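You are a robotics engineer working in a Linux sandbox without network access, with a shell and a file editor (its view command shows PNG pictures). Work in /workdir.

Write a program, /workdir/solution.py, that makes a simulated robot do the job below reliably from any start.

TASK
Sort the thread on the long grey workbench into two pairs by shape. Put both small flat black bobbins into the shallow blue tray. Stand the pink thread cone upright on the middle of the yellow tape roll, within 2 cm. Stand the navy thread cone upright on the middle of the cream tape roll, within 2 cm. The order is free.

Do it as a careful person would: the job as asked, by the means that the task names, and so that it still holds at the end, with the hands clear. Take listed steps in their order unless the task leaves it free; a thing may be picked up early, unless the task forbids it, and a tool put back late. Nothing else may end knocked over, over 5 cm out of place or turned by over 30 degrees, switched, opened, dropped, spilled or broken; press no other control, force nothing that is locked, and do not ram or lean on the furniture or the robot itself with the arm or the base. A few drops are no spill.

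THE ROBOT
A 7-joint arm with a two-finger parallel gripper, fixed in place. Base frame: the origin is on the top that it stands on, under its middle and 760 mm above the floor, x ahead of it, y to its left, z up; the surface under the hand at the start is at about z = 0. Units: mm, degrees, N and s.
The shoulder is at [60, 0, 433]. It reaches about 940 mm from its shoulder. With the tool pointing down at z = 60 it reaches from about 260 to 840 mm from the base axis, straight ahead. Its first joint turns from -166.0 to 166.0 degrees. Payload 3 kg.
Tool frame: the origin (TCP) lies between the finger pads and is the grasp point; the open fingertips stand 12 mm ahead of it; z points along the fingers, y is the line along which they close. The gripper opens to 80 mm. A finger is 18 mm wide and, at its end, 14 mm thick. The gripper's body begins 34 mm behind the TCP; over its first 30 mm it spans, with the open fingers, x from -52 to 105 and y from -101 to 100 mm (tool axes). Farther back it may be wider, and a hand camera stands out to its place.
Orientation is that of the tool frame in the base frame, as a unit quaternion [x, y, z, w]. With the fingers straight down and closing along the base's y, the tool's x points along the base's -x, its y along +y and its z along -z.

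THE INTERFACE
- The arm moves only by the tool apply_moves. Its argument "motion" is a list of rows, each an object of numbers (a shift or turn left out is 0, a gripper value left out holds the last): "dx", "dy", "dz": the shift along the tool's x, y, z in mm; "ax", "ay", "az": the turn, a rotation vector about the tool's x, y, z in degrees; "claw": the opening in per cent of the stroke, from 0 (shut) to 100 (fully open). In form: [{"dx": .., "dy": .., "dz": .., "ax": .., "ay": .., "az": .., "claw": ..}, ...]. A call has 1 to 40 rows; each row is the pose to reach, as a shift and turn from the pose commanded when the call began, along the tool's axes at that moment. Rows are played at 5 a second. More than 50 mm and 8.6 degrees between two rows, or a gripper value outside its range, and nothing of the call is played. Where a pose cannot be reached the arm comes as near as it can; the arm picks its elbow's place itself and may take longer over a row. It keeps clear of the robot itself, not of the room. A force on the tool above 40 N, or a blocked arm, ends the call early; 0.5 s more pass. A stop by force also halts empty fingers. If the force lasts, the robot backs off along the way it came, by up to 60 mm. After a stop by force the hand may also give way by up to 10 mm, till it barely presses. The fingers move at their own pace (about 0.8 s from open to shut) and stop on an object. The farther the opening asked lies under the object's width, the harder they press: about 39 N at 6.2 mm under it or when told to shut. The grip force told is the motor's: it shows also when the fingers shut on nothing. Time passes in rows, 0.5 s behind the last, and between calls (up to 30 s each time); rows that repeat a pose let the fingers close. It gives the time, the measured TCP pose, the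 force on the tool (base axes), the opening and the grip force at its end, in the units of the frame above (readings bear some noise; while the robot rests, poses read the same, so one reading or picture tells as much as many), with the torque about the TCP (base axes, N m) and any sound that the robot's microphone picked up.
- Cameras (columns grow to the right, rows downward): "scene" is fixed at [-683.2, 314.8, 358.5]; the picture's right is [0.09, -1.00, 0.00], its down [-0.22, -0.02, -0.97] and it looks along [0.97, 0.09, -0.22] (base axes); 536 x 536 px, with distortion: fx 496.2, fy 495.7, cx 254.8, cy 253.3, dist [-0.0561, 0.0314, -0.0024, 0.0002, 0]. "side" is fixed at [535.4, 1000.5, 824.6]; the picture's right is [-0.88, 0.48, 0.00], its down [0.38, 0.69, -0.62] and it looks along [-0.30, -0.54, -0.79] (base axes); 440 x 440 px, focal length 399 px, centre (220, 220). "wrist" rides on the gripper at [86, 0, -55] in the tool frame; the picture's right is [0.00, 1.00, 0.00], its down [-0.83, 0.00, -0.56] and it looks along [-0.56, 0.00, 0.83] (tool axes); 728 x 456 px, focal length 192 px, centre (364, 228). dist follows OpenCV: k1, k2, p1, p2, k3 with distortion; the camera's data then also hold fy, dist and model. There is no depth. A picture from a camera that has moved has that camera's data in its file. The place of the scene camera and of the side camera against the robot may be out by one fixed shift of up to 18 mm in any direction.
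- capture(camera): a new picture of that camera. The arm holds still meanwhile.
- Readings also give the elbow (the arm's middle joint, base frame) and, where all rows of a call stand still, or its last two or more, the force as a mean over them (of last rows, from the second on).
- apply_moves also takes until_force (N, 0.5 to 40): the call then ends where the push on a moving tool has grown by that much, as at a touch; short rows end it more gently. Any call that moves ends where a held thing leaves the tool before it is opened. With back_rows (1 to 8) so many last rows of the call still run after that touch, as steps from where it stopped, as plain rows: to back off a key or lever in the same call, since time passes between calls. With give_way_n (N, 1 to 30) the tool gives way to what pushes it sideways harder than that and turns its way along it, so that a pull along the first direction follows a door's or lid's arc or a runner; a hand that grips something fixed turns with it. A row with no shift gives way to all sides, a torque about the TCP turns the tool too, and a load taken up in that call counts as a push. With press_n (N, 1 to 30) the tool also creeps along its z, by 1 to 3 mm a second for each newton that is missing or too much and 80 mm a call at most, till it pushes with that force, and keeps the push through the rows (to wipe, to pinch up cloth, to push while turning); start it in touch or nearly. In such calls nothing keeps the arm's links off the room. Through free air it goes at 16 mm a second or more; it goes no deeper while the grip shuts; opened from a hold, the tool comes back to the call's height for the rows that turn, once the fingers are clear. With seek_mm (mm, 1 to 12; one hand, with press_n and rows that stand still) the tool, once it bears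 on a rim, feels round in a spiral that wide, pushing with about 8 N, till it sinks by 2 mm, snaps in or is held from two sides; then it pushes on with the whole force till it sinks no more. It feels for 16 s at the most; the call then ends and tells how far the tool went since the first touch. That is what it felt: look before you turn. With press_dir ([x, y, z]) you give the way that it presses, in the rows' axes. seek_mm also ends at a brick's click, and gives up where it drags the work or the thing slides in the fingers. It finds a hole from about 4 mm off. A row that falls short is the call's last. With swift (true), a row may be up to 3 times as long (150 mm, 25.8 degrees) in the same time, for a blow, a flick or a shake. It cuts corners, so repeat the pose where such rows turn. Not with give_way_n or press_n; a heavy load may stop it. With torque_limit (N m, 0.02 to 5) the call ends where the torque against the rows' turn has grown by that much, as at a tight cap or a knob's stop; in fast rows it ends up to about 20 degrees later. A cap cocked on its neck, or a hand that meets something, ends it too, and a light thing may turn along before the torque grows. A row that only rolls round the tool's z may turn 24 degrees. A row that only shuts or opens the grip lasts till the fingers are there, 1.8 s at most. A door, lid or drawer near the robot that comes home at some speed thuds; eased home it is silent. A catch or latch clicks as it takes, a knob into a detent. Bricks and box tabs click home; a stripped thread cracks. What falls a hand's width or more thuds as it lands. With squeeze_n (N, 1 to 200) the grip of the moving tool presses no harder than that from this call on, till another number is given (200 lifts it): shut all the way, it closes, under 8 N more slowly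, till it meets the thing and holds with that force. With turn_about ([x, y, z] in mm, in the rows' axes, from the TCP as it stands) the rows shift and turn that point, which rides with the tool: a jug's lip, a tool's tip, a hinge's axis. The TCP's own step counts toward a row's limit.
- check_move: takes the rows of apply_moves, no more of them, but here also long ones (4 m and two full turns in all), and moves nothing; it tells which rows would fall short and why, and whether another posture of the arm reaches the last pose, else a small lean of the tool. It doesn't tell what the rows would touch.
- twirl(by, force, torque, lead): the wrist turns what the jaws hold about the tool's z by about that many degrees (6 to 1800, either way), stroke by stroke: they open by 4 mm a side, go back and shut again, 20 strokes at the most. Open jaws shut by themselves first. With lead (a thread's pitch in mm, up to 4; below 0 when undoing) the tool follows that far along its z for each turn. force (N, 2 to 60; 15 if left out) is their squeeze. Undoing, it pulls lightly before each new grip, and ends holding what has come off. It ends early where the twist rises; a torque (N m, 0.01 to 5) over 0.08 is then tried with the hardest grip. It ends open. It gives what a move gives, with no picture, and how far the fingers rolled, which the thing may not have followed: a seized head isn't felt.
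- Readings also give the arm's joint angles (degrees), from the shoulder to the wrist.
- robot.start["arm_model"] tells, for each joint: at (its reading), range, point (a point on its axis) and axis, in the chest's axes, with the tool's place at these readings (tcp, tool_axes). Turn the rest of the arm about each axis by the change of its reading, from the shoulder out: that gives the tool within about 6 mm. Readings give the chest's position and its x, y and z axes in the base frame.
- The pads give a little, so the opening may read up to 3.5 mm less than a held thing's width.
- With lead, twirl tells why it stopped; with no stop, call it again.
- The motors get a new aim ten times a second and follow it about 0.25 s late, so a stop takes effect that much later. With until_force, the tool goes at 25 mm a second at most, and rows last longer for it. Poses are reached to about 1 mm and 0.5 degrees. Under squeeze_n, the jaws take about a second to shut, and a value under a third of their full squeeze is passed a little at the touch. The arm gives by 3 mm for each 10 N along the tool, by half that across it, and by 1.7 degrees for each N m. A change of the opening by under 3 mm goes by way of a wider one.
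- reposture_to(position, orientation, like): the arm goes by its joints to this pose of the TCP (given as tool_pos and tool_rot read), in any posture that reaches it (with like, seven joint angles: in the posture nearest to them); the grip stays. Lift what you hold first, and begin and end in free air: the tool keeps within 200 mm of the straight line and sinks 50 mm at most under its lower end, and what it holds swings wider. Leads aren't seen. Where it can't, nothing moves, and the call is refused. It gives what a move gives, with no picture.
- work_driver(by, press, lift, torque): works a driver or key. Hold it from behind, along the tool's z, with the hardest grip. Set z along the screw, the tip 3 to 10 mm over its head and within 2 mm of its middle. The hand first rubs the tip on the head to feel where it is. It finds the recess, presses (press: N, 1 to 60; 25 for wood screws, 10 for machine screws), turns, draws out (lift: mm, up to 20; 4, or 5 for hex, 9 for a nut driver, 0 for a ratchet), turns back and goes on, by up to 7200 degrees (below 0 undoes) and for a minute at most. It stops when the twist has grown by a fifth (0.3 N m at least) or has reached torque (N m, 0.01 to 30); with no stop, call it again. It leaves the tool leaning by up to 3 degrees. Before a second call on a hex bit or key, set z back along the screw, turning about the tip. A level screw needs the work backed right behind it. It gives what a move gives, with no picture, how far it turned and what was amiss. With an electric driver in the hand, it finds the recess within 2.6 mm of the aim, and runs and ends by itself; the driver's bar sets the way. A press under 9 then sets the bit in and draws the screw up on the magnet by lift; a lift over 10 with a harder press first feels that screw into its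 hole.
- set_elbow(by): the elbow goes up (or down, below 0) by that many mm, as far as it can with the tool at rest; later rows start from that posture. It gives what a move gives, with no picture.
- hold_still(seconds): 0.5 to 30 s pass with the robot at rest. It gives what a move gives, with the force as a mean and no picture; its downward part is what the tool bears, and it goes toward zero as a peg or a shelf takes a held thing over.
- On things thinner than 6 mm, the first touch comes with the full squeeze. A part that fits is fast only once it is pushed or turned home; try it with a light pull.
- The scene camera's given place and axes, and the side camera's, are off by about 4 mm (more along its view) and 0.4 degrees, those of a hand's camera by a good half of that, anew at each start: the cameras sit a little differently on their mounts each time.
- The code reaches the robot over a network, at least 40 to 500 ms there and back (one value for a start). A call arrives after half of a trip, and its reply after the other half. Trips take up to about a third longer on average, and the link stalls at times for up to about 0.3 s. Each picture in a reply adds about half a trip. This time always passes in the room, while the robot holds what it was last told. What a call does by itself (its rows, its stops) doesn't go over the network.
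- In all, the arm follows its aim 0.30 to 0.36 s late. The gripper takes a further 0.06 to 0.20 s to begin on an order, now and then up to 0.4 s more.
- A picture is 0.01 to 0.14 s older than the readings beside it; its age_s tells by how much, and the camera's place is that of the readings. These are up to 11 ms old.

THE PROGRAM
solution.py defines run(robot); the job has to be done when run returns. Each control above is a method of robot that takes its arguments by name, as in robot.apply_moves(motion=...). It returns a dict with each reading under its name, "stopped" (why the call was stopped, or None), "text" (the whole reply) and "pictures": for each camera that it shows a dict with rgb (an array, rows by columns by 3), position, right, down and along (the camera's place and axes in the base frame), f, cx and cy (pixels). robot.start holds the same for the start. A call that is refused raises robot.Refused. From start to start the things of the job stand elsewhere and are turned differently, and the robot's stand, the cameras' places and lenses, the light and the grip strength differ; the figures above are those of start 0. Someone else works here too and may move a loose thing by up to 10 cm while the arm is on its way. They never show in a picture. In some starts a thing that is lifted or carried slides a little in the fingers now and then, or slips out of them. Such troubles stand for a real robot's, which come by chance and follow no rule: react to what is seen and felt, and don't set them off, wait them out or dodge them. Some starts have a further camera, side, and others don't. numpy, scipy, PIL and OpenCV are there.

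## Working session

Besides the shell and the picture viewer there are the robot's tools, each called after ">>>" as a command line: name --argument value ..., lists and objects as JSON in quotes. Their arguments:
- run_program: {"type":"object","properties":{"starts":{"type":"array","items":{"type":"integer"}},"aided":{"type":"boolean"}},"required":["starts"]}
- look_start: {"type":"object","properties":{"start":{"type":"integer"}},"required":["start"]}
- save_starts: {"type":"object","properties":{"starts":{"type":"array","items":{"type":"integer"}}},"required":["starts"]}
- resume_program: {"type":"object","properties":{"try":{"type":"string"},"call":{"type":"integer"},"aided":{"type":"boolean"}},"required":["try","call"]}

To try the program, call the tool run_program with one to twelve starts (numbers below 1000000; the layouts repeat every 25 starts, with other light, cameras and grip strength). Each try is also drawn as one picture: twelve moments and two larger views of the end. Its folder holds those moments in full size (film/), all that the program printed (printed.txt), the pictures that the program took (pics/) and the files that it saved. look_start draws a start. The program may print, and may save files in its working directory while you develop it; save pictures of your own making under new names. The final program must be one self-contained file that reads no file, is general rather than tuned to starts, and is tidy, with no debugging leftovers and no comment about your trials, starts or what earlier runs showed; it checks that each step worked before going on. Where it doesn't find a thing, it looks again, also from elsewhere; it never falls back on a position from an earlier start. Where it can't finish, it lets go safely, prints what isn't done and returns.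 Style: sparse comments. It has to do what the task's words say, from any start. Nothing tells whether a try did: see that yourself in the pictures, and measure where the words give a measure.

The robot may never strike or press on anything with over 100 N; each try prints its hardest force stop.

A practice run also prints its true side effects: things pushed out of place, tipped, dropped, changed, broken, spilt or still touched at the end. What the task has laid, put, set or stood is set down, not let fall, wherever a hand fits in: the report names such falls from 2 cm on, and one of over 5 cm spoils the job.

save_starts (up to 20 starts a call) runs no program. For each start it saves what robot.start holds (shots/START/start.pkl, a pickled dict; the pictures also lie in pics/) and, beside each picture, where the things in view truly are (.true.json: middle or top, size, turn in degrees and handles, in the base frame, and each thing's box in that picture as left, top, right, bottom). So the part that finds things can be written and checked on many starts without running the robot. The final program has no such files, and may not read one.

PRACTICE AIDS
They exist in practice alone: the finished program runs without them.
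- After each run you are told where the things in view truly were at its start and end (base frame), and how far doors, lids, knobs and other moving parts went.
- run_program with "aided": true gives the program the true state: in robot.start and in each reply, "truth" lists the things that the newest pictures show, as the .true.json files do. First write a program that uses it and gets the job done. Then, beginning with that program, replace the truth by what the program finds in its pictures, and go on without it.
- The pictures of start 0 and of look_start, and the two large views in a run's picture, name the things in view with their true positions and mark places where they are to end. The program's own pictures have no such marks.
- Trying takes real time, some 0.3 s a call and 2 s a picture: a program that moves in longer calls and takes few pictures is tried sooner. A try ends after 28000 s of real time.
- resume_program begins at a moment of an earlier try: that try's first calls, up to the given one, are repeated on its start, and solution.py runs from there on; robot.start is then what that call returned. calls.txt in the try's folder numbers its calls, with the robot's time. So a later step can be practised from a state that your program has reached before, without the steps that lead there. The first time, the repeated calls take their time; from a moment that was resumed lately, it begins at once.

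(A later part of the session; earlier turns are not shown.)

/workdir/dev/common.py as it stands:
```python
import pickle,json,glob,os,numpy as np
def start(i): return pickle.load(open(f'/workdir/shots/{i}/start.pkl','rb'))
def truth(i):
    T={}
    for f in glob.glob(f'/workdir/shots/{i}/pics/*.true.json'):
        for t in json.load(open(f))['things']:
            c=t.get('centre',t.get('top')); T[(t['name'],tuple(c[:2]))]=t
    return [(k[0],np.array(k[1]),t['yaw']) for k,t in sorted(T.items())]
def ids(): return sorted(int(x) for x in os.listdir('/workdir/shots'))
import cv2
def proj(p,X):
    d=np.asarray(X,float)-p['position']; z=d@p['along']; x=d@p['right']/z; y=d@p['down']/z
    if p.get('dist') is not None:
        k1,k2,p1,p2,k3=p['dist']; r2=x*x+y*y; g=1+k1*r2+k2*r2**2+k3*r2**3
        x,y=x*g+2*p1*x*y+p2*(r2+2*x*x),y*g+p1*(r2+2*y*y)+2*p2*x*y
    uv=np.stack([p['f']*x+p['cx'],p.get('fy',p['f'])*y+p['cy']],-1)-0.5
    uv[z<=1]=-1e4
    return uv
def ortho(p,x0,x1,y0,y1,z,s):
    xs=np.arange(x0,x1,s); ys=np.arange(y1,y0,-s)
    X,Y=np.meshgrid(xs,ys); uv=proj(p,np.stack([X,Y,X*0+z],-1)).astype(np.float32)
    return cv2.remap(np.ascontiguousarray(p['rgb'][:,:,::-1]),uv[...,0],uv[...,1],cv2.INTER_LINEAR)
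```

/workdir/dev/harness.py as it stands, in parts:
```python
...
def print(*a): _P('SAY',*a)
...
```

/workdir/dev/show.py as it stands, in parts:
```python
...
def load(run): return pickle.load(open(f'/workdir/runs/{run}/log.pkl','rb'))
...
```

```bash
cd /workdir/dev && cat p3_act.py
```

```text
# Acting

class Trouble(Exception):
    """A step did not work."""


class Arm:
    def __init__(self, robot):
        self.robot = robot
        self.read(robot.start)

    def read(self, reply):
        self.pose = pose_of(np.array(reply["tool_pos"], float), Rotation.from_quat(reply["tool_rot"]).as_matrix())
        self.gap = reply["finger_gap"]
        self.joints = reply["joint angles"]
        return reply["stopped"]

    @staticmethod
    def rows(origin, poses):
        axes = tool_axes(origin)
        turns = Rotation.from_matrix(axes.T @ tool_axes(poses)).as_rotvec(degrees=True)
        for k in range(1, len(turns)):
            if norm(turns[k] - turns[k - 1]) > 180:
                turns[k] *= 1 - 360.0 / norm(turns[k])
        values = np.c_[(poses[:, :3] - origin[:3]) @ axes, turns]
        return [dict(zip(("dx", "dy", "dz", "ax", "ay", "az"), row)) for row in values.tolist()]

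    def can_follow(self, path):
        for coarse in itertools.count(1):
            poses = between([self.pose] + path, 40.0 * coarse, 12.0 * coarse)
            if len(poses) <= 40:
                return "would fall short" not in self.robot.check_move(motion=self.rows(self.pose, poses))["text"]

    def play(self, path, step, **options):
        """Moves along a path; returns why it stopped early, or None."""
        origin, poses = self.pose, between([self.pose] + path, step, 7.0)
        while len(poses):
            turned = np.cumsum(norm(np.diff(np.vstack([origin, poses])[:, 3:], axis=0)))
            count = min(40, int(np.searchsorted(turned, 120.0)))
            stopped = self.read(self.robot.apply_moves(motion=self.rows(origin, poses[:count]), **options))
            if stopped:
                return stopped
            origin, poses = poses[count - 1], poses[count:]
        return None

    def follow(self, path, step=36.0, **options):
        stopped = self.play(path, step, **options)
        if stopped or norm(self.pose[:3] - path[-1][:3]) > 8:
            raise Trouble(stopped or "the hand fell short of its aim")

    def touch_down(self, lowest):
        """Sinks gently till something takes the push; tells whether that happened."""
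        return self.play([at_height(self.pose, lowest)], 1.6, until_force=3.0) is not None

    def set_gap(self, gap):
        if gap == 0 or abs(gap - self.gap) > 3:
            self.read(self.robot.apply_moves(motion=[{"claw": float(np.clip(gap / 0.8, 0, 100))}] * 2))

    def wait(self, seconds):
        self.read(self.robot.hold_still(seconds=seconds))

    @property
    def twisted(self):
        return abs(self.joints[2]) > 40 or abs(self.joints[4]) > 60

    def swing_to(self, pose):
        """High in free air, goes to a pose by the joints and takes the plain elbow-up posture there."""
        swing = float(bearing(pose))
        try:
            stopped = self.read(self.robot.reposture_to(
                position=pose[:3].tolist(), orientation=Rotation.from_matrix(tool_axes(pose)).as_quat().tolist(),
                like=[swing, 0.0, 0.0, 130.0, 0.0, 60.0, swing - float(pose[3])]))
        except self.robot.Refused:
            return False
        return not stopped


class Job:
    def __init__(self, robot):
        self.robot = robot
        self.arm = Arm(robot)
        self.things = {}
        self.bench_points = [SHOULDER[:2]]
        self.load = None
        self.tint = None
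        self.mount = None

    @property
    def area(self):
        """The part of the bench on which things have been seen."""
        return cv2.convexHull(np.array(self.bench_points, np.float32))

    @property
    def carried(self):
        return in_room(self.load, self.arm.pose)

    def path_to(self, pose):
        return route(self.arm.pose, pose, round(self.arm.gap), list(self.things.values()), self.area, self.load)

    def travel(self, path):
        self.arm.follow(path, 36.0 if self.load is None else 20.0)
        self.check_load()

    def try_to_reach(self, pose):
        path = self.path_to(pose)
        if path is None or not self.arm.can_follow(path):
            return False
        self.travel(path)
        return True

    def check_load(self):
        if self.load is not None and self.arm.gap < (36.0 if self.load.is_cone else 5.0):
            raise Trouble(f"the {self.load.name} slipped out of the fingers")

    def snap(self):
        picture = self.robot.capture(camera="wrist")["pictures"]["wrist"]
        view = View(picture, (self.arm.pose[:3], tool_axes(self.arm.pose), self.arm.gap))
        if self.mount is not None:
            view.position += view.hand[1] @ self.mount
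            view.classify(self.tint)
        return view

    def calibrate(self, views):
        self.tint = bench_tint(views)
        for view in views:
            view.classify(self.tint)
        self.mount = mount_error(views)
        for view in views:
            view.position += view.hand[1] @ self.mount
            view.mask_robot()

    def sightings(self, names):
        """Rough places of things, going by the fixed cameras."""
        places = []
        for camera in self.robot.start["pictures"]:
            if camera != "wrist":
                view = View(self.robot.capture(camera=camera)["pictures"][camera])
                view.classify(bench_tint([view]))
                found = [best_pose(name, [view], apart_from(self.things, name)) for name in names]
                places += [thing.middle for thing in found if thing is not None]
        return places

    def views_from(self, stations):
        """Wrist pictures from high poses, each given as (bearing, radius, height, turn of the hand)."""
        views = []
        for swing, radius, height, roll in stations:
            position = at_height(SHOULDER + radius * direction(swing), height)
            pose = np.r_[position, swing + roll, 0.0, -20.0 if radius < 600 else -10.0]
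            reached = self.try_to_reach(pose)
            if not views and min(height, self.arm.pose[2]) > 250 and (self.arm.twisted or not reached):
                reached |= self.arm.swing_to(pose)
            if reached:
                views.append(self.snap())
        return views

    def find_all(self, views):
        if not views:
            raise Trouble("no place to look from can be reached")
        if self.mount is None:
            self.calibrate(views)
        found = {}
        for name in COLOURED + COLOURED + BOBBINS:
            others = apart_from(found, name)
            if name in found and not found[name].is_cone:
                found[name] = settle(found[name], views, others)[0]
            else:
                thing = best_pose(name, views, others)
                if thing is not None:
                    found[name] = thing
        self.things = found

    def missing(self):
        return [name for name in COLOURED[:-1] + BOBBINS if name not in self.things]

    def survey(self):
        """Finds everything anew from above, and looks from more places for what is missing."""
        self.rise()
        self.arm.set_gap(80.0)
        places = [thing.middle for thing in self.things.values()] or self.sightings(COLOURED) or [self.arm.pose[:3]]
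        swing = np.clip(np.median(bearing(np.array(places))), -90, 90)
        views = self.views_from([(swing - 15, 400, 360, -10), (swing + 15, 400, 360, 10)])
        self.find_all(views)
        if len(self.things) < 3:
            views += self.views_from([(swing, 320, 400, 0) for swing in (80, 40, 0, -40, -80)])
            self.find_all(views)
        if self.things:
            far = np.mean(sorted((thing.middle for thing in self.things.values()), key=radius_of)[-3:], 0)
            radius = np.clip(radius_of(far), 480, 690)
            views += self.views_from([(bearing(far) + 8, radius, 320, 15), (bearing(far) - 8, radius, 320, -15)])
            self.find_all(views)
        if self.missing():
            tall = [thing.middle for thing in self.things.values() if thing.height > 40]
            for place in self.sightings(self.missing()) + tall:
                radius = np.clip(radius_of(place), 340, 700)
                closer = self.views_from([(bearing(place), radius, 270, roll) for roll in (60, 170)])
                for name in self.missing() if closer else ():
                    thing = best_pose(name, closer, apart_from(self.things, name))
                    if thing is not None:
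                        self.things[name] = thing
                if not self.missing():
                    break
        self.bench_points += [thing.middle[:2] for thing in self.things.values()]

    def look(self, target):
        """Updates the things from one wrist picture; tells whether it shows the target."""
        view = self.snap()
        extra = []
        if self.load is not None:
            if self.load.is_cone:
                cone, score, _ = settle(self.carried, [view], [], loose=True)
                if norm(cone.foot - self.carried.foot) > 3:
                    cone, score, _ = settle(cone, [view], [], loose=True)
                if score < 0.6:
                    raise Trouble(f"the {cone.name} is not seen in the hand")
                self.load = in_hand(cone, self.arm.pose)
            extra = [self.carried]
        shown = False
        for name in sorted(self.things, key=lambda name: (name not in ROLL_FOR, name != target)):
            old, others = self.things[name], apart_from(self.things, name) + extra
            if name != target and (norm(old.middle - view.position) > 420
                                   or match(old, view, view.hidden(old, others))[1] < 0.7):
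                continue
            new, score, seen = settle(old, [view], others)
            if score < 0.55 or seen < 0.1:
                new = None
            if new is None or (score < 0.75 and norm(new.middle - old.middle) > 4):
                new = best_pose(name, [view], others, near=old.middle) or new
            if new is not None and (name == target or new.doubt < old.doubt
                                    or norm(new.middle - old.middle) > 4 + 2 * new.doubt):
                self.things[name] = new
                shown |= name == target
        return shown

    def look_around_for(self, target):
        if self.look(target):
            return
        here = self.arm.pose
        for side in (180, 90, -90, 0):
            if self.try_to_reach(shifted(here, 75 * direction(here[3] + side) + 25 * UP)) and self.look(target):
                return
        raise Trouble(f"the {target} is no longer where it was")

    def rise(self):
        """Draws the empty hand straight up from between the things."""
        for height in (100.0, 150.0, 200.0):
            pose = at_height(self.arm.pose, height)
            if self.arm.pose[2] < height - 5 and arm_shape(pose[None])[0][0] > -4:
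                self.arm.play([pose], 20.0)

    def approach(self, goal):
        """Brings the open hand above the best grasp that the arm can take, and returns that grasp."""
        thing = self.things[goal.name]
        refused = []
        for _, grasp, end in plans(goal, self.things):
            if len(refused) == 12:
                break
            if any(norm(grasp[3:] - other[3:]) < 6 + len(refused) for other in refused):
                continue
            above = at_height(grasp, max(thing.body(whole=True)[:, 2].max() + 32.0, 100.0))
            path = self.path_to(above)
            onward = [grasp, above, at_height(end, end[2] + 25.0), end]
            if path is not None and self.arm.can_follow(path + onward[:2 if radius_of(end) < 330 else 4]):
                self.travel(path[:-1])
                self.arm.set_gap(opening_for(thing))
                return grasp
            refused.append(grasp)
        return None

    def close_in(self, name, grasp):
        """Lowers the fingers round a thing, looking at each stage; False if things have moved meanwhile."""
        planned = self.things[name]
        top = planned.body(whole=True)[:, 2].max()
        stages = [top + 22.0, grasp[2]] if planned.is_cone else [95.0, grasp[2] + 30.0]
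        for height in [h for h in stages if h < self.arm.pose[2] - 12] + [grasp[2]]:
            if not self.look(name):
                self.rise()
                self.look_around_for(name)
                return False
            thing = self.things[name]
            aim = shifted(grasp, (thing.middle - planned.middle) * [1, 1, 0])
            tight = clearances(aim[None], opening_for(thing), apart_from(self.things, name)).min() < 0.5
            if norm(aim - grasp) > 8 or norm(thing.axis - planned.axis) > 0.15 or tight:
                self.rise()
                return False
            if norm(at_height(aim, height) - self.arm.pose) > 1.5:
                path = [at_height(aim, self.arm.pose[2]), at_height(aim, height)]
                if self.arm.play(path, 5.0, until_force=4.0) and self.arm.pose[2] > grasp[2] + 3.0:
                    raise Trouble(f"the hand met something on its way down to the {name}")
        return True

    def pick(self, make_goal):
        """Grips the goal's thing; returns False if there is no way to bring it there."""
        for _ in range(5):
            goal = make_goal()
            grasp = self.approach(goal)
            if grasp is None:
                return False
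            if self.close_in(goal.name, grasp):
                break
        else:
            raise Trouble(f"the {goal.name} did not stay in its place")
        thing = self.things[goal.name]
        if not thing.is_cone and self.arm.pose[2] > grasp[2] + 0.7:
            self.arm.touch_down(grasp[2])
        self.arm.set_gap(0.0)
        low, high = (40.0, 54.0) if thing.is_cone else (6.0, 24.0)
        if not low < self.arm.gap < high:
            self.arm.set_gap(opening_for(thing))
            raise Trouble(f"the fingers missed the {goal.name}")
        self.load = in_hand(self.things.pop(goal.name), self.arm.pose)
        self.load.foot[1] -= self.load.middle[1]
        return True

    def carry(self, goal):
        """Brings the load to just above its goal; returns the pose at which to set it down."""
        ends, costs = goal.options(self.carried, self.arm.pose, list(self.things.values()))
        for end in ends[np.argsort(costs + np.abs(ends[:, 3] - self.arm.pose[3]) / 400)][:10]:
            path = self.path_to(at_height(end, end[2] + (26.0 if self.load.is_cone else 38.0)))
            if path is not None and self.arm.can_follow(path + [end]):
                self.travel(path)
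                return end
        raise Trouble(f"there is no way to set the {goal.name} down")

    def seat(self, roll):
        """Lowers the held cone till it rests level on the roll's middle; False if the roll has moved."""
        planned = self.things[roll].foot
        # The foot spans the hole only just, so it tips in unless it is well centred.
        slack = max(0.7, CONE_CORE[0][0] - HOLE[roll] - 1.0)
        for attempt in range(9):
            spot = top_of(self.things[roll])
            aim = set_downs(self.load.foot, self.load.axis, [spot], [self.arm.pose[3]])[0]
            above = at_height(aim, aim[2] + 6.0)
            height = max(self.arm.pose[2], above[2])
            self.arm.play([at_height(self.arm.pose, height), at_height(aim, height), above], 4.0, until_force=6.0)
            self.check_load()
            touched = self.arm.touch_down(aim[2] - 6.0)
            self.check_load()
            if not self.look(roll) or norm(self.things[roll].foot - planned) > 12:
                return False
            cone = self.carried
            miss = cone.foot - top_of(self.things[roll])
            if touched and abs(miss[2]) < 4 and norm(miss[:2]) < slack + 0.1 * attempt and cone.tilt < 1.5:
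                return True
        raise Trouble(f"the {self.load.name} could not be centred on the {roll}")

    def lower(self, end, support):
        """Lowers the load till it touches; False if its support has moved."""
        planned = self.things.get(support)
        self.arm.play([at_height(end, end[2] + 9.0)], 5.0, until_force=4.0)
        self.check_load()
        self.arm.touch_down(end[2] - 6.0)
        self.check_load()
        if support is None:
            return True
        if not self.look(support) or norm(self.things[support].foot - planned.foot) > 6:
            return False
        return in_tray(self.carried.middle, self.things[support], 12.0)

    def release(self, gap):
        thing, self.load = self.carried, None
        if thing.is_cone:
            self.arm.set_gap(self.arm.gap + 10.0)
            self.arm.wait(1.0)
        self.arm.set_gap(gap)
        self.things[thing.name] = thing
        self.rise()

    def place(self, make_goal):
        for _ in range(6):
            goal = make_goal()
            end = self.carry(goal)
            if goal.support is not None:
                planned = self.things[goal.support]
                self.look_around_for(goal.support)
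                seen = self.things[goal.support]
                if norm(seen.body() - planned.body()).max() > 8 or norm(self.arm.pose[:2] - end[:2]) > 10:
                    continue
                end = shifted(end, seen.foot - planned.foot)
            if self.seat(goal.support) if goal.support in HOLE else self.lower(end, goal.support):
                self.release(goal.gap)
                return
            self.travel([shifted(self.arm.pose, 32.0 * UP)])
        raise Trouble(f"the {goal.name} could not be set down")

    def aside(self, name, upright, keep_off=None):
        """A goal on free bench within easy reach."""
        grid = np.mgrid[-200:900:35, -900:900:35, 0:1].reshape(3, -1).T.astype(float)
        room = np.min([thing.distance(grid + 8 * UP) for thing in apart_from(self.things, name)], 0)
        merit = (np.minimum(room, 150) + 2 * np.minimum(depth_in(self.area, grid), 30)
                 - 0.4 * np.abs(radius_of(grid) - 560))
        if keep_off is not None:
            merit += np.minimum(norm(grid - keep_off), 260)
        return Goal(name, None, grid[np.argsort(-merit)[:6]], upright, 80.0 if name in ROLL_FOR else 36.0)

    def transfer(self, make_goal):
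        if not self.pick(make_goal):
            return False
        self.place(make_goal)
        return True

    def make_room_for(self, name):
        """Where a thing can't go straight to its goal, moves it, or a cone in the way, to a handier place."""
        thing = self.things[name]
        places = [thing.middle, self.things[ROLL_FOR.get(name, "tray")].middle]
        if self.transfer(lambda: self.aside(name, thing.is_cone and thing.tilt < 20)):
            return True
        pairs = [(norm(self.things[cone].middle - place), cone, place)
                 for cone in ROLL_FOR if cone != name and cone in self.things for place in places]
        return any(self.transfer(lambda: self.aside(cone, self.things[cone].tilt < 20, place))
                   for distance, cone, place in sorted(pairs, key=lambda pair: pair[0]) if distance < 260)

    def let_go(self):
        """Ends with empty fingers, setting down what they still hold."""
        if self.load is None:
            return
        try:
            self.arm.wait(1.0)
            self.check_load()
            self.place(lambda: self.aside(self.load.name, self.load.is_cone and self.carried.tilt < 45))
        except (Trouble, self.robot.Refused):
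            if self.load is not None and self.arm.gap > 5.0:
                self.arm.touch_down(13.0)
                self.release(opening_for(self.carried))
        self.load = None

    def is_done(self, name):
        thing, support = self.things.get(name), self.things.get(ROLL_FOR.get(name, "tray"))
        if thing is None or support is None:
            return False
        if not thing.is_cone:
            return in_tray(thing.middle, support, 9.0)
        miss = thing.foot - top_of(support)
        return thing.tilt < 4.0 and norm(miss[:2]) < 10.0 and abs(miss[2]) < 6.0

    def open_jobs(self):
        return [name for name in BOBBINS + tuple(ROLL_FOR) if not self.is_done(name)]

    def ready_jobs(self):
        return [name for name in self.open_jobs() if name in self.things and ROLL_FOR.get(name, "tray") in self.things]

    def work(self):
        """Does the open jobs, as far as that goes without a new survey."""
        while self.ready_jobs():
            order = best_order(self.ready_jobs(), self.things)
            moved = next((name for name in order if self.transfer(lambda: Goal.final(name, self.things))), None)
            if moved is None:
                return any(self.make_room_for(name) for name in order)
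            if not self.look(moved) or not self.is_done(moved):
                raise Trouble(f"the {moved} is not seen in its place")
        return True

    def run(self):
        idle = 0
        for _ in range(16):
            try:
                self.survey()
                if not self.open_jobs():
                    return
                if not self.ready_jobs() or not self.work():
                    idle += 1
                if idle == 2:
                    return
            except (Trouble, self.robot.Refused) as trouble:
                print(f"Looking again: {trouble}")
                self.let_go()


def run(robot):
    job = Job(robot)
    job.run()
    job.rise()
    for name in job.open_jobs():
        place = f"upright on the {ROLL_FOR[name]}" if name in ROLL_FOR else "in the tray"
        print(f"Not done: the {name} is not seen {place}.")
    if not job.open_jobs():
        print("Done: both bobbins lie in the tray and both cones stand on their rolls.")
```

```bash
cd /workdir/dev && cat harness.py build.sh ed.py show.py data.py; ls
```

```text
# ---- development harness
import time as _time, pickle as _pickle, traceback as _tb
_NM={'pink thread cone':'pink cone','navy thread cone':'navy cone','yellow tape roll':'yellow roll','masking tape roll':'cream roll','bobbin tray':'tray','thread spool':'spool','full bobbin':'bobbin'}
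_S={'truth':[],'t':0,'n':0,'log':[],'job':None}
np.set_printoptions(precision=1,suppress=True,linewidth=200)
def _P(*a): open('out.txt','a').write('[%d %.0fs] '%(_S['n'],_S['t'])+' '.join(map(str,a))+'\n')
def _true(name,near=None):
    c=[(np.array(t.get('centre',t.get('top'))),t.get('tilt',0)) for t in _S['truth'] if _NM.get(t['name'],'?') in name]
    return min(c,key=lambda x:0 if near is None else norm(x[0][:2]-near[:2])) if c else None
def _err(t):
    m=t.foot+t.axis*54.6 if t.is_cone else t.middle; x=_true(t.name,m)
    return '%s%s%s%s'%(t.name[:4],np.round(m).astype(int),'' if t.tilt<.05 else ' tilt%.1f'%t.tilt,'' if x is None else ' e%s'%((m-x[0])[:2])+(' T%d'%x[1] if x[1] else ''))
class _Out(BaseException): pass
class _R:
    def __init__(s,r): s._r=r; s.start=r.start; s.Refused=r.Refused
    def __getattr__(s,k):
        f=getattr(s._r,k)
        def g(**kw):
            _S['n']+=1
            if _S['n']>_S.get('max',420): raise _Out()
            try: r=f(**kw)
            except s.Refused as e: _P('REFUSED',k,e); raise
            _S['truth']=r.get('truth',_S['truth']); _S['t']=r.get('t',_S['t'])
            if k=='check_move' and 'would fall' in r['text']: _P('check',r['text'][:200])
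            if k=='reposture_to': _P('reposture',r['joint angles'])
            if r.get('stopped') and 'as was asked' not in r['stopped']: _P('STOP',r['stopped'][:90],r.get('tool_pos'),r.get('wrist_force'),r.get('finger_gap'))
            if k=='capture':
                j=_S['job']; p=dict(r['pictures'][kw['camera']]); p['rgb']=cv2.imencode('.png',p['rgb'])[1]
                _S['log'].append(dict(n=_S['n'],cam=kw['camera'],pic=p,pose=j.arm.pose,gap=j.arm.gap,truth=_S['truth'],mount=j.mount,tint=j.tint,
                    things={n:(t.foot,t.axes) for n,t in j.things.items()},load=None if j.load is None else (j.load.name,j.load.foot,j.load.axes),
                    stack=[x.name for x in _tb.extract_stack() if x.name not in('g','w')][-5:]))
            return r
        return g
def _wrap(c,n,after):
    f=getattr(c,n)
    def w(s,*a,**k):
        r=f(s,*a,**k); after(s,r,*a); return r
    setattr(c,n,w)
_wrap(Job,'__init__',lambda s,r,*a:_S.update(job=s))
_wrap(Job,'calibrate',lambda s,r,*a:_P('mount',s.mount,'tint',s.tint*100))
_wrap(Job,'survey',lambda s,r:_P('survey',' | '.join(_err(t) for t in s.things.values()),'missing',s.missing(),'open',len(s.open_jobs())))
def _look(s,r,t):
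    x=''
    if s.load is not None and s.load.is_cone:
        c=s.carried; x='held '+_err(c)+' gap %.1f'%s.arm.gap
        if t in HOLE:
            x+=' miss %s'%(c.foot-top_of(s.things[t]))
            if _true(c.name) and _true(t): x+=' true %s'%(_true(c.name)[0]-_true(t)[0])[:2]
    _P('  look z%.0f'%s.arm.pose[2],'' if r else 'NOTSEEN',_err(s.things[t]),x)
_wrap(Job,'look',_look)
_wrap(Job,'approach',lambda s,r,g:_P('approach',g.name,g.support,r,'' if r is None else 'roll %.0f clear %s'%(r[3]-bearing(r),clearances(r[None],opening_for(s.things[g.name]),apart_from(s.things,g.name)).min().round(1)),np.round(s.arm.joints).astype(int)))
_wrap(Job,'pick',lambda s,r,g:_P('pick',r,s.arm.pose,s.arm.gap))
_wrap(Job,'carry',lambda s,r,g:_P('carry',r,'roll %.0f'%(r[3]-bearing(r)),s.arm.gap,np.round(s.arm.joints).astype(int)))
_wrap(Job,'let_go',lambda s,r:_P('let_go'))
_run=run
def print(*a): _P('SAY',*a)
def run(robot):
    t0=_time.time()
    try:
        r=_R(robot); _S['truth']=robot.start.get('truth',[])
        if 'prelude' in globals(): prelude(r)
        _run(r)
    except _Out: _P('SAY BUDGET')
    except Exception: _P(_tb.format_exc()); raise
    finally:
        _P('real %.0f cpu %.0f'%(_time.time()-t0,_time.process_time())); _pickle.dump(_S['log'],open('log.pkl','wb'))
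#!/bin/bash
cd /workdir/dev; cat p0_head.py p1_vision.py p2_plan.py p3_act.py > sol.py; cat sol.py "$@" > ../solution.py; python3 -m py_compile ../solution.py; rm -rf ../__pycache__
class Ed:
    def __init__(s,f): s.f=f; s.s=open(f).read()
    def rep(s,a,b):
        assert s.s.count(a)==1,(s.s.count(a),a); s.s=s.s.replace(a,b); return s
    def span(s,a,b,new):
        assert s.s.count(a)==1,(s.s.count(a),a); i=s.s.index(a); j=len(s.s) if b is None else s.s.index(b,i+1); s.s=s.s[:i]+new+s.s[j:]; return s
    def __enter__(s): return s
    def __exit__(s,t,*a):
        if t is None: open(s.f,'w').write(s.s)
import sys,pickle
from sol import *
np.set_printoptions(precision=1,suppress=True,linewidth=200)
def load(run): return pickle.load(open(f'/workdir/runs/{run}/log.pkl','rb'))
def view(e,L=None):
    p=dict(e['pic']); p['rgb']=cv2.imdecode(p['rgb'],1)
    v=View(p,(e['pose'][:3],tool_axes(e['pose']),e['gap']) if e['cam']=='wrist' else None)
    m,t=(e['mount'],e['tint']) if e['mount'] is not None or L is None else (L[-1]['mount'],L[-1]['tint'])
    if e['cam']=='wrist' and m is not None: v.position+=v.hand[1]@m; v.classify(t)
    else: v.classify(bench_tint([v]))
    return v
def things(e):
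    T={n:Thing(n,*x) for n,x in e['things'].items()}
    if e['load']: T[e['load'][0]]=in_room(Thing(*e['load']),e['pose'])
    return T
def draw(v,T,k=2,crop=None):
    im=cv2.resize(v.rgb[...,::-1].astype(np.uint8),None,fx=k,fy=k,interpolation=cv2.INTER_CUBIC)
    for t in T:
        if (t.middle-v.position)@v.axes[2]<20: continue
        for pts,s in t.outlines(v.position):
            for p in v.project(outline_points(v,pts)[0]): cv2.circle(im,tuple(np.round((p+.5)*k-.5).astype(int).tolist()),1,(0,255,0) if s>0 else (0,0,255),-1)
    return im if crop is None else im[crop[1]*k:crop[3]*k,crop[0]*k:crop[2]*k]
if __name__=='__main__':
    L=load(sys.argv[1]); ns=list(map(int,sys.argv[2].split(','))); k=int(sys.argv[3]) if len(sys.argv)>3 else 1
    crop=tuple(map(int,sys.argv[4].split(','))) if len(sys.argv)>4 else None
    ims=[]
    for i,e in enumerate(L):
        if e['n'] in ns:
            nx=dict(L[min(i+1,len(L)-1)]); nx['pose']=e['pose']
            same=(nx['load'] is None)==(e['load'] is None)
            print(e['n'],e['stack'],e['pose']); ims.append(draw(view(e,L),things(nx if same else e).values(),k,crop))
    w=max(1,1500//ims[0].shape[1])
    while len(ims)%w and len(ims)>w: ims.append(ims[0]*0)
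    cv2.imwrite('/workdir/pics/z.png',np.vstack([np.hstack(ims[i:i+w]) for i in range(0,len(ims),w)]))
import glob,os
from show import *
from common import truth as truth0
NM={'pink thread cone':'pink cone','navy thread cone':'navy cone','yellow tape roll':'yellow roll','masking tape roll':'cream roll','bobbin tray':'tray','thread spool':'spool','full bobbin':'bobbin'}
def entries(run,dedupe=True):
    L=load(run); k=int(run.split('start')[1])%25; W={}
    for n,c,y in truth0(k):
        n=NM[n]
        if n=='bobbin': n=BOBBINS[BOBBINS[0] in W]
        W[n]=Thing(n,np.r_[c,0],turn('z',y))
    seen=[]; out=[]
    for e in L:
        W=dict(W); tr=[t for t in e['truth'] if t['name'] in NM]
        bs=[t for t in tr if NM[t['name']]=='bobbin']
        perm=min(itertools.permutations(BOBBINS),key=lambda p:sum(norm(W[n].middle-t['centre'])**.5 for n,t in zip(p,bs)))
        for t in tr:
            n=NM[t['name']]
            if n=='bobbin': n=perm[[id(b) for b in bs].index(id(t))]
            c=np.array(t.get('centre',t.get('top')),float)
            z={'tray':c[2],'spool':c[2],'yellow roll':c[2],'cream roll':c[2]}.get(n,55 if n in ROLL_FOR else 5)
            W[n]=Thing(n,c-z*UP,turn('z',t['yaw'])); W[n].true_tilt=t.get('tilt',0)
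        key=np.r_[e['pose'],e['gap']/3,e['cam']=='wrist',len(e['cam'])*30,np.concatenate([W[n].foot for n in sorted(W) if n!='spool'])]
        if dedupe and any(np.abs(key-s).max()<12 for s in seen): continue
        seen.append(key); e['W']=W; e['run']=run
        if e['mount'] is None: e['mount'],e['tint']=L[-1]['mount'],L[-1]['tint']
        out.append(e)
    return out
def tile(items,size=120,cols=12):
    ims=[]
    for v,t,txt in items:
        c=v.project(t.middle); r=max(14,(30 if t.name in BOBBINS else 80)/v.mm_per_pixel(t.middle)); k=size/2/r
        M=np.array([[k,0,size/2-k*c[0]],[0,k,size/2-k*c[1]]])
        im=cv2.warpAffine(v.rgb[...,::-1].astype(np.uint8),M,(size,size),flags=cv2.INTER_CUBIC)
        for pts,s in t.outlines(v.position):
            for p in v.project(outline_points(v,pts)[0])[::3]: cv2.circle(im,tuple(np.round(M@np.r_[p,1]).astype(int).tolist()),0,(0,255,0),-1)
        for i,x in enumerate(txt.split('\n')): cv2.putText(im,x,(1,10+(size-14)*i),0,.36,(0,255,255),1)
        ims.append(im)
    while len(ims)%cols: ims.append(ims[0]*0)
    cv2.imwrite('/workdir/pics/z.png',np.vstack([np.hstack(ims[i:i+cols]) for i in range(0,len(ims),cols)]))
def runs(args): return sorted(os.path.basename(os.path.dirname(p)) for a in args for p in glob.glob(f'/workdir/runs/{a}/log.pkl'))
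build.sh
col.py
common.py
data.py
ed.py
harness.py
lib0.py
only_survey.py
p0_head.py
p1_vision.py
p2_plan.py
p3_act.py
show.py
sol.py
t2.py
t3.py
t4.py
t5.py
t6.py
t7.py
t_col.py
t_plan.py
t_score.py
t_start.py
x.py
```

```bash
cd /workdir/dev && cat t6.py x.py only_survey.py common.py t_plan.py; ls ../runs; python3 - <<'E'
import pickle
s=pickle.load(open('/workdir/shots/0/start.pkl','rb'))
print({k:(v if k not in('pictures',) else list(v)) for k,v in s.items()})
E
```

```text
from sol import *
from common import start
np.set_printoptions(precision=0,suppress=True,linewidth=200)
M=start(0)['arm_model']
def fk(q):
    R=np.eye(3); t=np.zeros(3); P=[]; A=[]
    for a,at,p,ax in zip(q,M['at'],M['point'],M['axis']):
        P.append(R@p+t+433*UP); A.append(R@ax)
        S=Rotation.from_rotvec(np.array(ax)*(a-at),degrees=True).as_matrix(); t=t+R@(p-S@p); R=R@S
    return R@M['tcp']+t+433*UP,R@np.array(M['tool_axes']).T,P,A
def info(q):
    tcp,ax,P,A=fk(q); pts=tcp+np.vstack(hand_points(80))@ax.T
    w=P[4]; up=-A[4]; B=[(w,55),(w+65*A[5],55),(w+75*up+85*A[5],40),(w+150*up+60*A[5],50),(w+220*up,60),(P[3],75),(tcp-135*ax[:,2],60),(tcp-205*ax[:,2],55)]
    c=np.vstack([pts,[b[0] for b in B]]); s=np.r_[np.zeros(len(pts)),[b[1] for b in B]]
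    return tcp,(norm(c[:,:2]-[-160,162])-27-s).min(),(radius_of(c)+s).max(),(c[:,2]+s).max()
W=np.array([[150,-25,35,155,15,50,0],[155,-70,25,135,0,100,0],[155,-65,25,115,0,50,0],[155,-60,0,105,0,-10,0],[70,-60,0,105,0,-10,0],[70,-65,0,115,0,50,0],[70,-60,0,135,0,100,0],[70,-10,0,137,0,70,0]])
for a,b in zip(W,W[1:]):
    I=[info(q) for q in np.linspace(a,b,12)]; print(b,I[0][0],I[-1][0],'post %.0f r %.0f z %.0f'%(min(i[1] for i in I),max(i[2] for i in I),max(i[3] for i in I)))
print(info(M['at']))

def _run(r):
    j=Job(r); a=j.arm
    pose=np.r_[at_height(SHOULDER+400*direction(55),360),45,0,-20]
    for k in range(2):
        try:
            x=r.set_elbow(by=100); a.read(x); print(x['text'][:150],a.joints,x['elbow'],a.can_follow([pose]))
        except r.Refused as e: print(e)
    print(a.swing_to(pose),a.joints)
    for k in range(3):
        if not a.twisted: break
        a.play([shifted(a.pose,50*direction(bearing(a.pose)-45))],30); print(a.pose,a.joints,a.can_follow([pose]),a.swing_to(pose),a.joints)

def _run(r):
    Job.missing=lambda s:[]
    Job(r).survey()
import pickle,json,glob,os,numpy as np
def start(i): return pickle.load(open(f'/workdir/shots/{i}/start.pkl','rb'))
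def truth(i):
    T={}
    for f in glob.glob(f'/workdir/shots/{i}/pics/*.true.json'):
        for t in json.load(open(f))['things']:
            c=t.get('centre',t.get('top')); T[(t['name'],tuple(c[:2]))]=t
    return [(k[0],np.array(k[1]),t['yaw']) for k,t in sorted(T.items())]
def ids(): return sorted(int(x) for x in os.listdir('/workdir/shots'))
import cv2
def proj(p,X):
    d=np.asarray(X,float)-p['position']; z=d@p['along']; x=d@p['right']/z; y=d@p['down']/z
    if p.get('dist') is not None:
        k1,k2,p1,p2,k3=p['dist']; r2=x*x+y*y; g=1+k1*r2+k2*r2**2+k3*r2**3
        x,y=x*g+2*p1*x*y+p2*(r2+2*x*x),y*g+p1*(r2+2*y*y)+2*p2*x*y
    uv=np.stack([p['f']*x+p['cx'],p.get('fy',p['f'])*y+p['cy']],-1)-0.5
    uv[z<=1]=-1e4
    return uv
def ortho(p,x0,x1,y0,y1,z,s):
    xs=np.arange(x0,x1,s); ys=np.arange(y1,y0,-s)
    X,Y=np.meshgrid(xs,ys); uv=proj(p,np.stack([X,Y,X*0+z],-1)).astype(np.float32)
    return cv2.remap(np.ascontiguousarray(p['rgb'][:,:,::-1]),uv[...,0],uv[...,1],cv2.INTER_LINEAR)
import sys,time
from common import truth
from sol import *
np.set_printoptions(precision=0,suppress=True,linewidth=200)
N={'pink':'pink cone','navy':'navy cone','yell':'yellow roll','mask':'cream roll','bobb':'tray','thre':'spool'}
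def world(i):
    T={}
    for n,c,y in truth(i):
        n=N.get(n[:4]) or BOBBINS[BOBBINS[0] in T]; T[n]=Thing(n,np.r_[c,0],turn('z',y))
    return T
if __name__=='__main__':
  for i in map(int,sys.argv[1:]):
    T=world(i); t0=time.time(); o=best_order(list(BOBBINS+tuple(ROLL_FOR)),T); t1=time.time()-t0; s=''
    area=cv2.convexHull(np.array([t.foot[:2] for t in T.values()]+[SHOULDER[:2]],np.float32))
    for n in o:
        p=plans(Goal.final(n,T),T)
        if not p: s+=' | %s NONE'%n[:2]; continue
        c,g,e=p[0]; ld=in_hand(T[n],g); r=route(g,at_height(e,e[2]+(26 if ld.is_cone else 38)),45 if ld.is_cone else 20,apart_from(T,n),area,ld)
        s+=' | %s %.1f t%.0f r%.0f>%.0f %s'%(n[:2],c,g[5],g[3]-bearing(g),e[3]-bearing(e),'NOROUTE' if r is None else 'h%.0f/%d'%(r[0][2]-g[2],len(r)-3)); T[n]=in_room(ld,e)
    print(i,'%.0fs'%t1,s)
003_start4
004_start29
004_start4
005_start54
006_start54
007_start20
007_start8
007_start9
008_start4
008_start9
009_start0
009_start13
009_start17
009_start4
009_start5
009_start9
010_start5
011_start0
011_start1
011_start10
011_start11
011_start12
011_start14
011_start15
011_start2
011_start3
011_start6
011_start7
011_start8
012_start0
013_start0
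{'stopped': None, 'text': 't: 0.0\ntool_pos: [-94.2, 322.3, 291.7]\ntool_rot: [0.0, 1.0, 0.0, 0.0]\nwrist_force: [0.6, -0.5, -0.3]\nwrist_torque: [-0.01, 0.0, 0.0]\nfinger_gap: 80.1\ngrip_force: 0.0\njoint angles: [50.3, -48.7, 71.6, 158.0, 56.8, 58.5, 75.0]\nelbow: [-141.4, -118.2, 659.9]\nchest position: [0.2, 0.1, 433.0]\nchest axes: [[1.0, -0.0002, 0.0], [0.0002, 1.0, 0.0], [0.0, 0.0, 1.0]]', 't': 0.0, 'tool_pos': [-94.2, 322.3, 291.7], 'tool_rot': [0.0, 1.0, 0.0, 0.0], 'wrist_force': [0.6, -0.5, -0.3], 'wrist_torque': [-0.01, 0.0, 0.0], 'finger_gap': 80.1, 'grip_force': 0.0, 'joint angles': [50.3, -48.7, 71.6, 158.0, 56.8, 58.5, 75.0], 'elbow': [-141.4, -118.2, 659.9], 'chest position': [0.2, 0.1, 433.0], 'chest axes': [[1.0, -0.0002, 0.0], [0.0002, 1.0, 0.0], [0.0, 0.0, 1.0]], 'pictures': ['scene', 'wrist', 'side'], 'arm_model': {'at': [50.33, -48.68, 71.63, 157.95, 56.76, 58.45, 75.03], 'range': [[-164.0, 164.0], [-99.0, 99.0], [-164.0, 164.0], [6.0, 174.0], [-164.0, 164.0], [-33.0, 179.0], [-209.0, 119.0]], 'point': [[60.0, 0.0, 0.0], [60.0, 0.0, 0.0], [-91.5, -182.7, 208.7], [-140.8, -119.5, 228.2], [-116.8, 237.4, 65.9], [-116.8, 237.4, 65.9], [-94.1, 322.4, -41.1]], 'axis': [[0.0, 0.0, 1.0], [-0.7697, 0.6384, 0.0], [-0.4794, -0.578, 0.6603], [-0.6427, -0.2811, -0.7127], [0.22, 0.8233, -0.5232], [-0.9661, 0.2583, 0.0002], [-0.0002, 0.0001, -1.0]], 'slides': [False, False, False, False, False, False, False], 'tcp': [-94.2, 322.4, -141.1], 'tool_axes': [[-1.0, 0.0, 0.0002], [0.0, 1.0, 0.0001], [-0.0002, 0.0001, -1.0]]}}
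```

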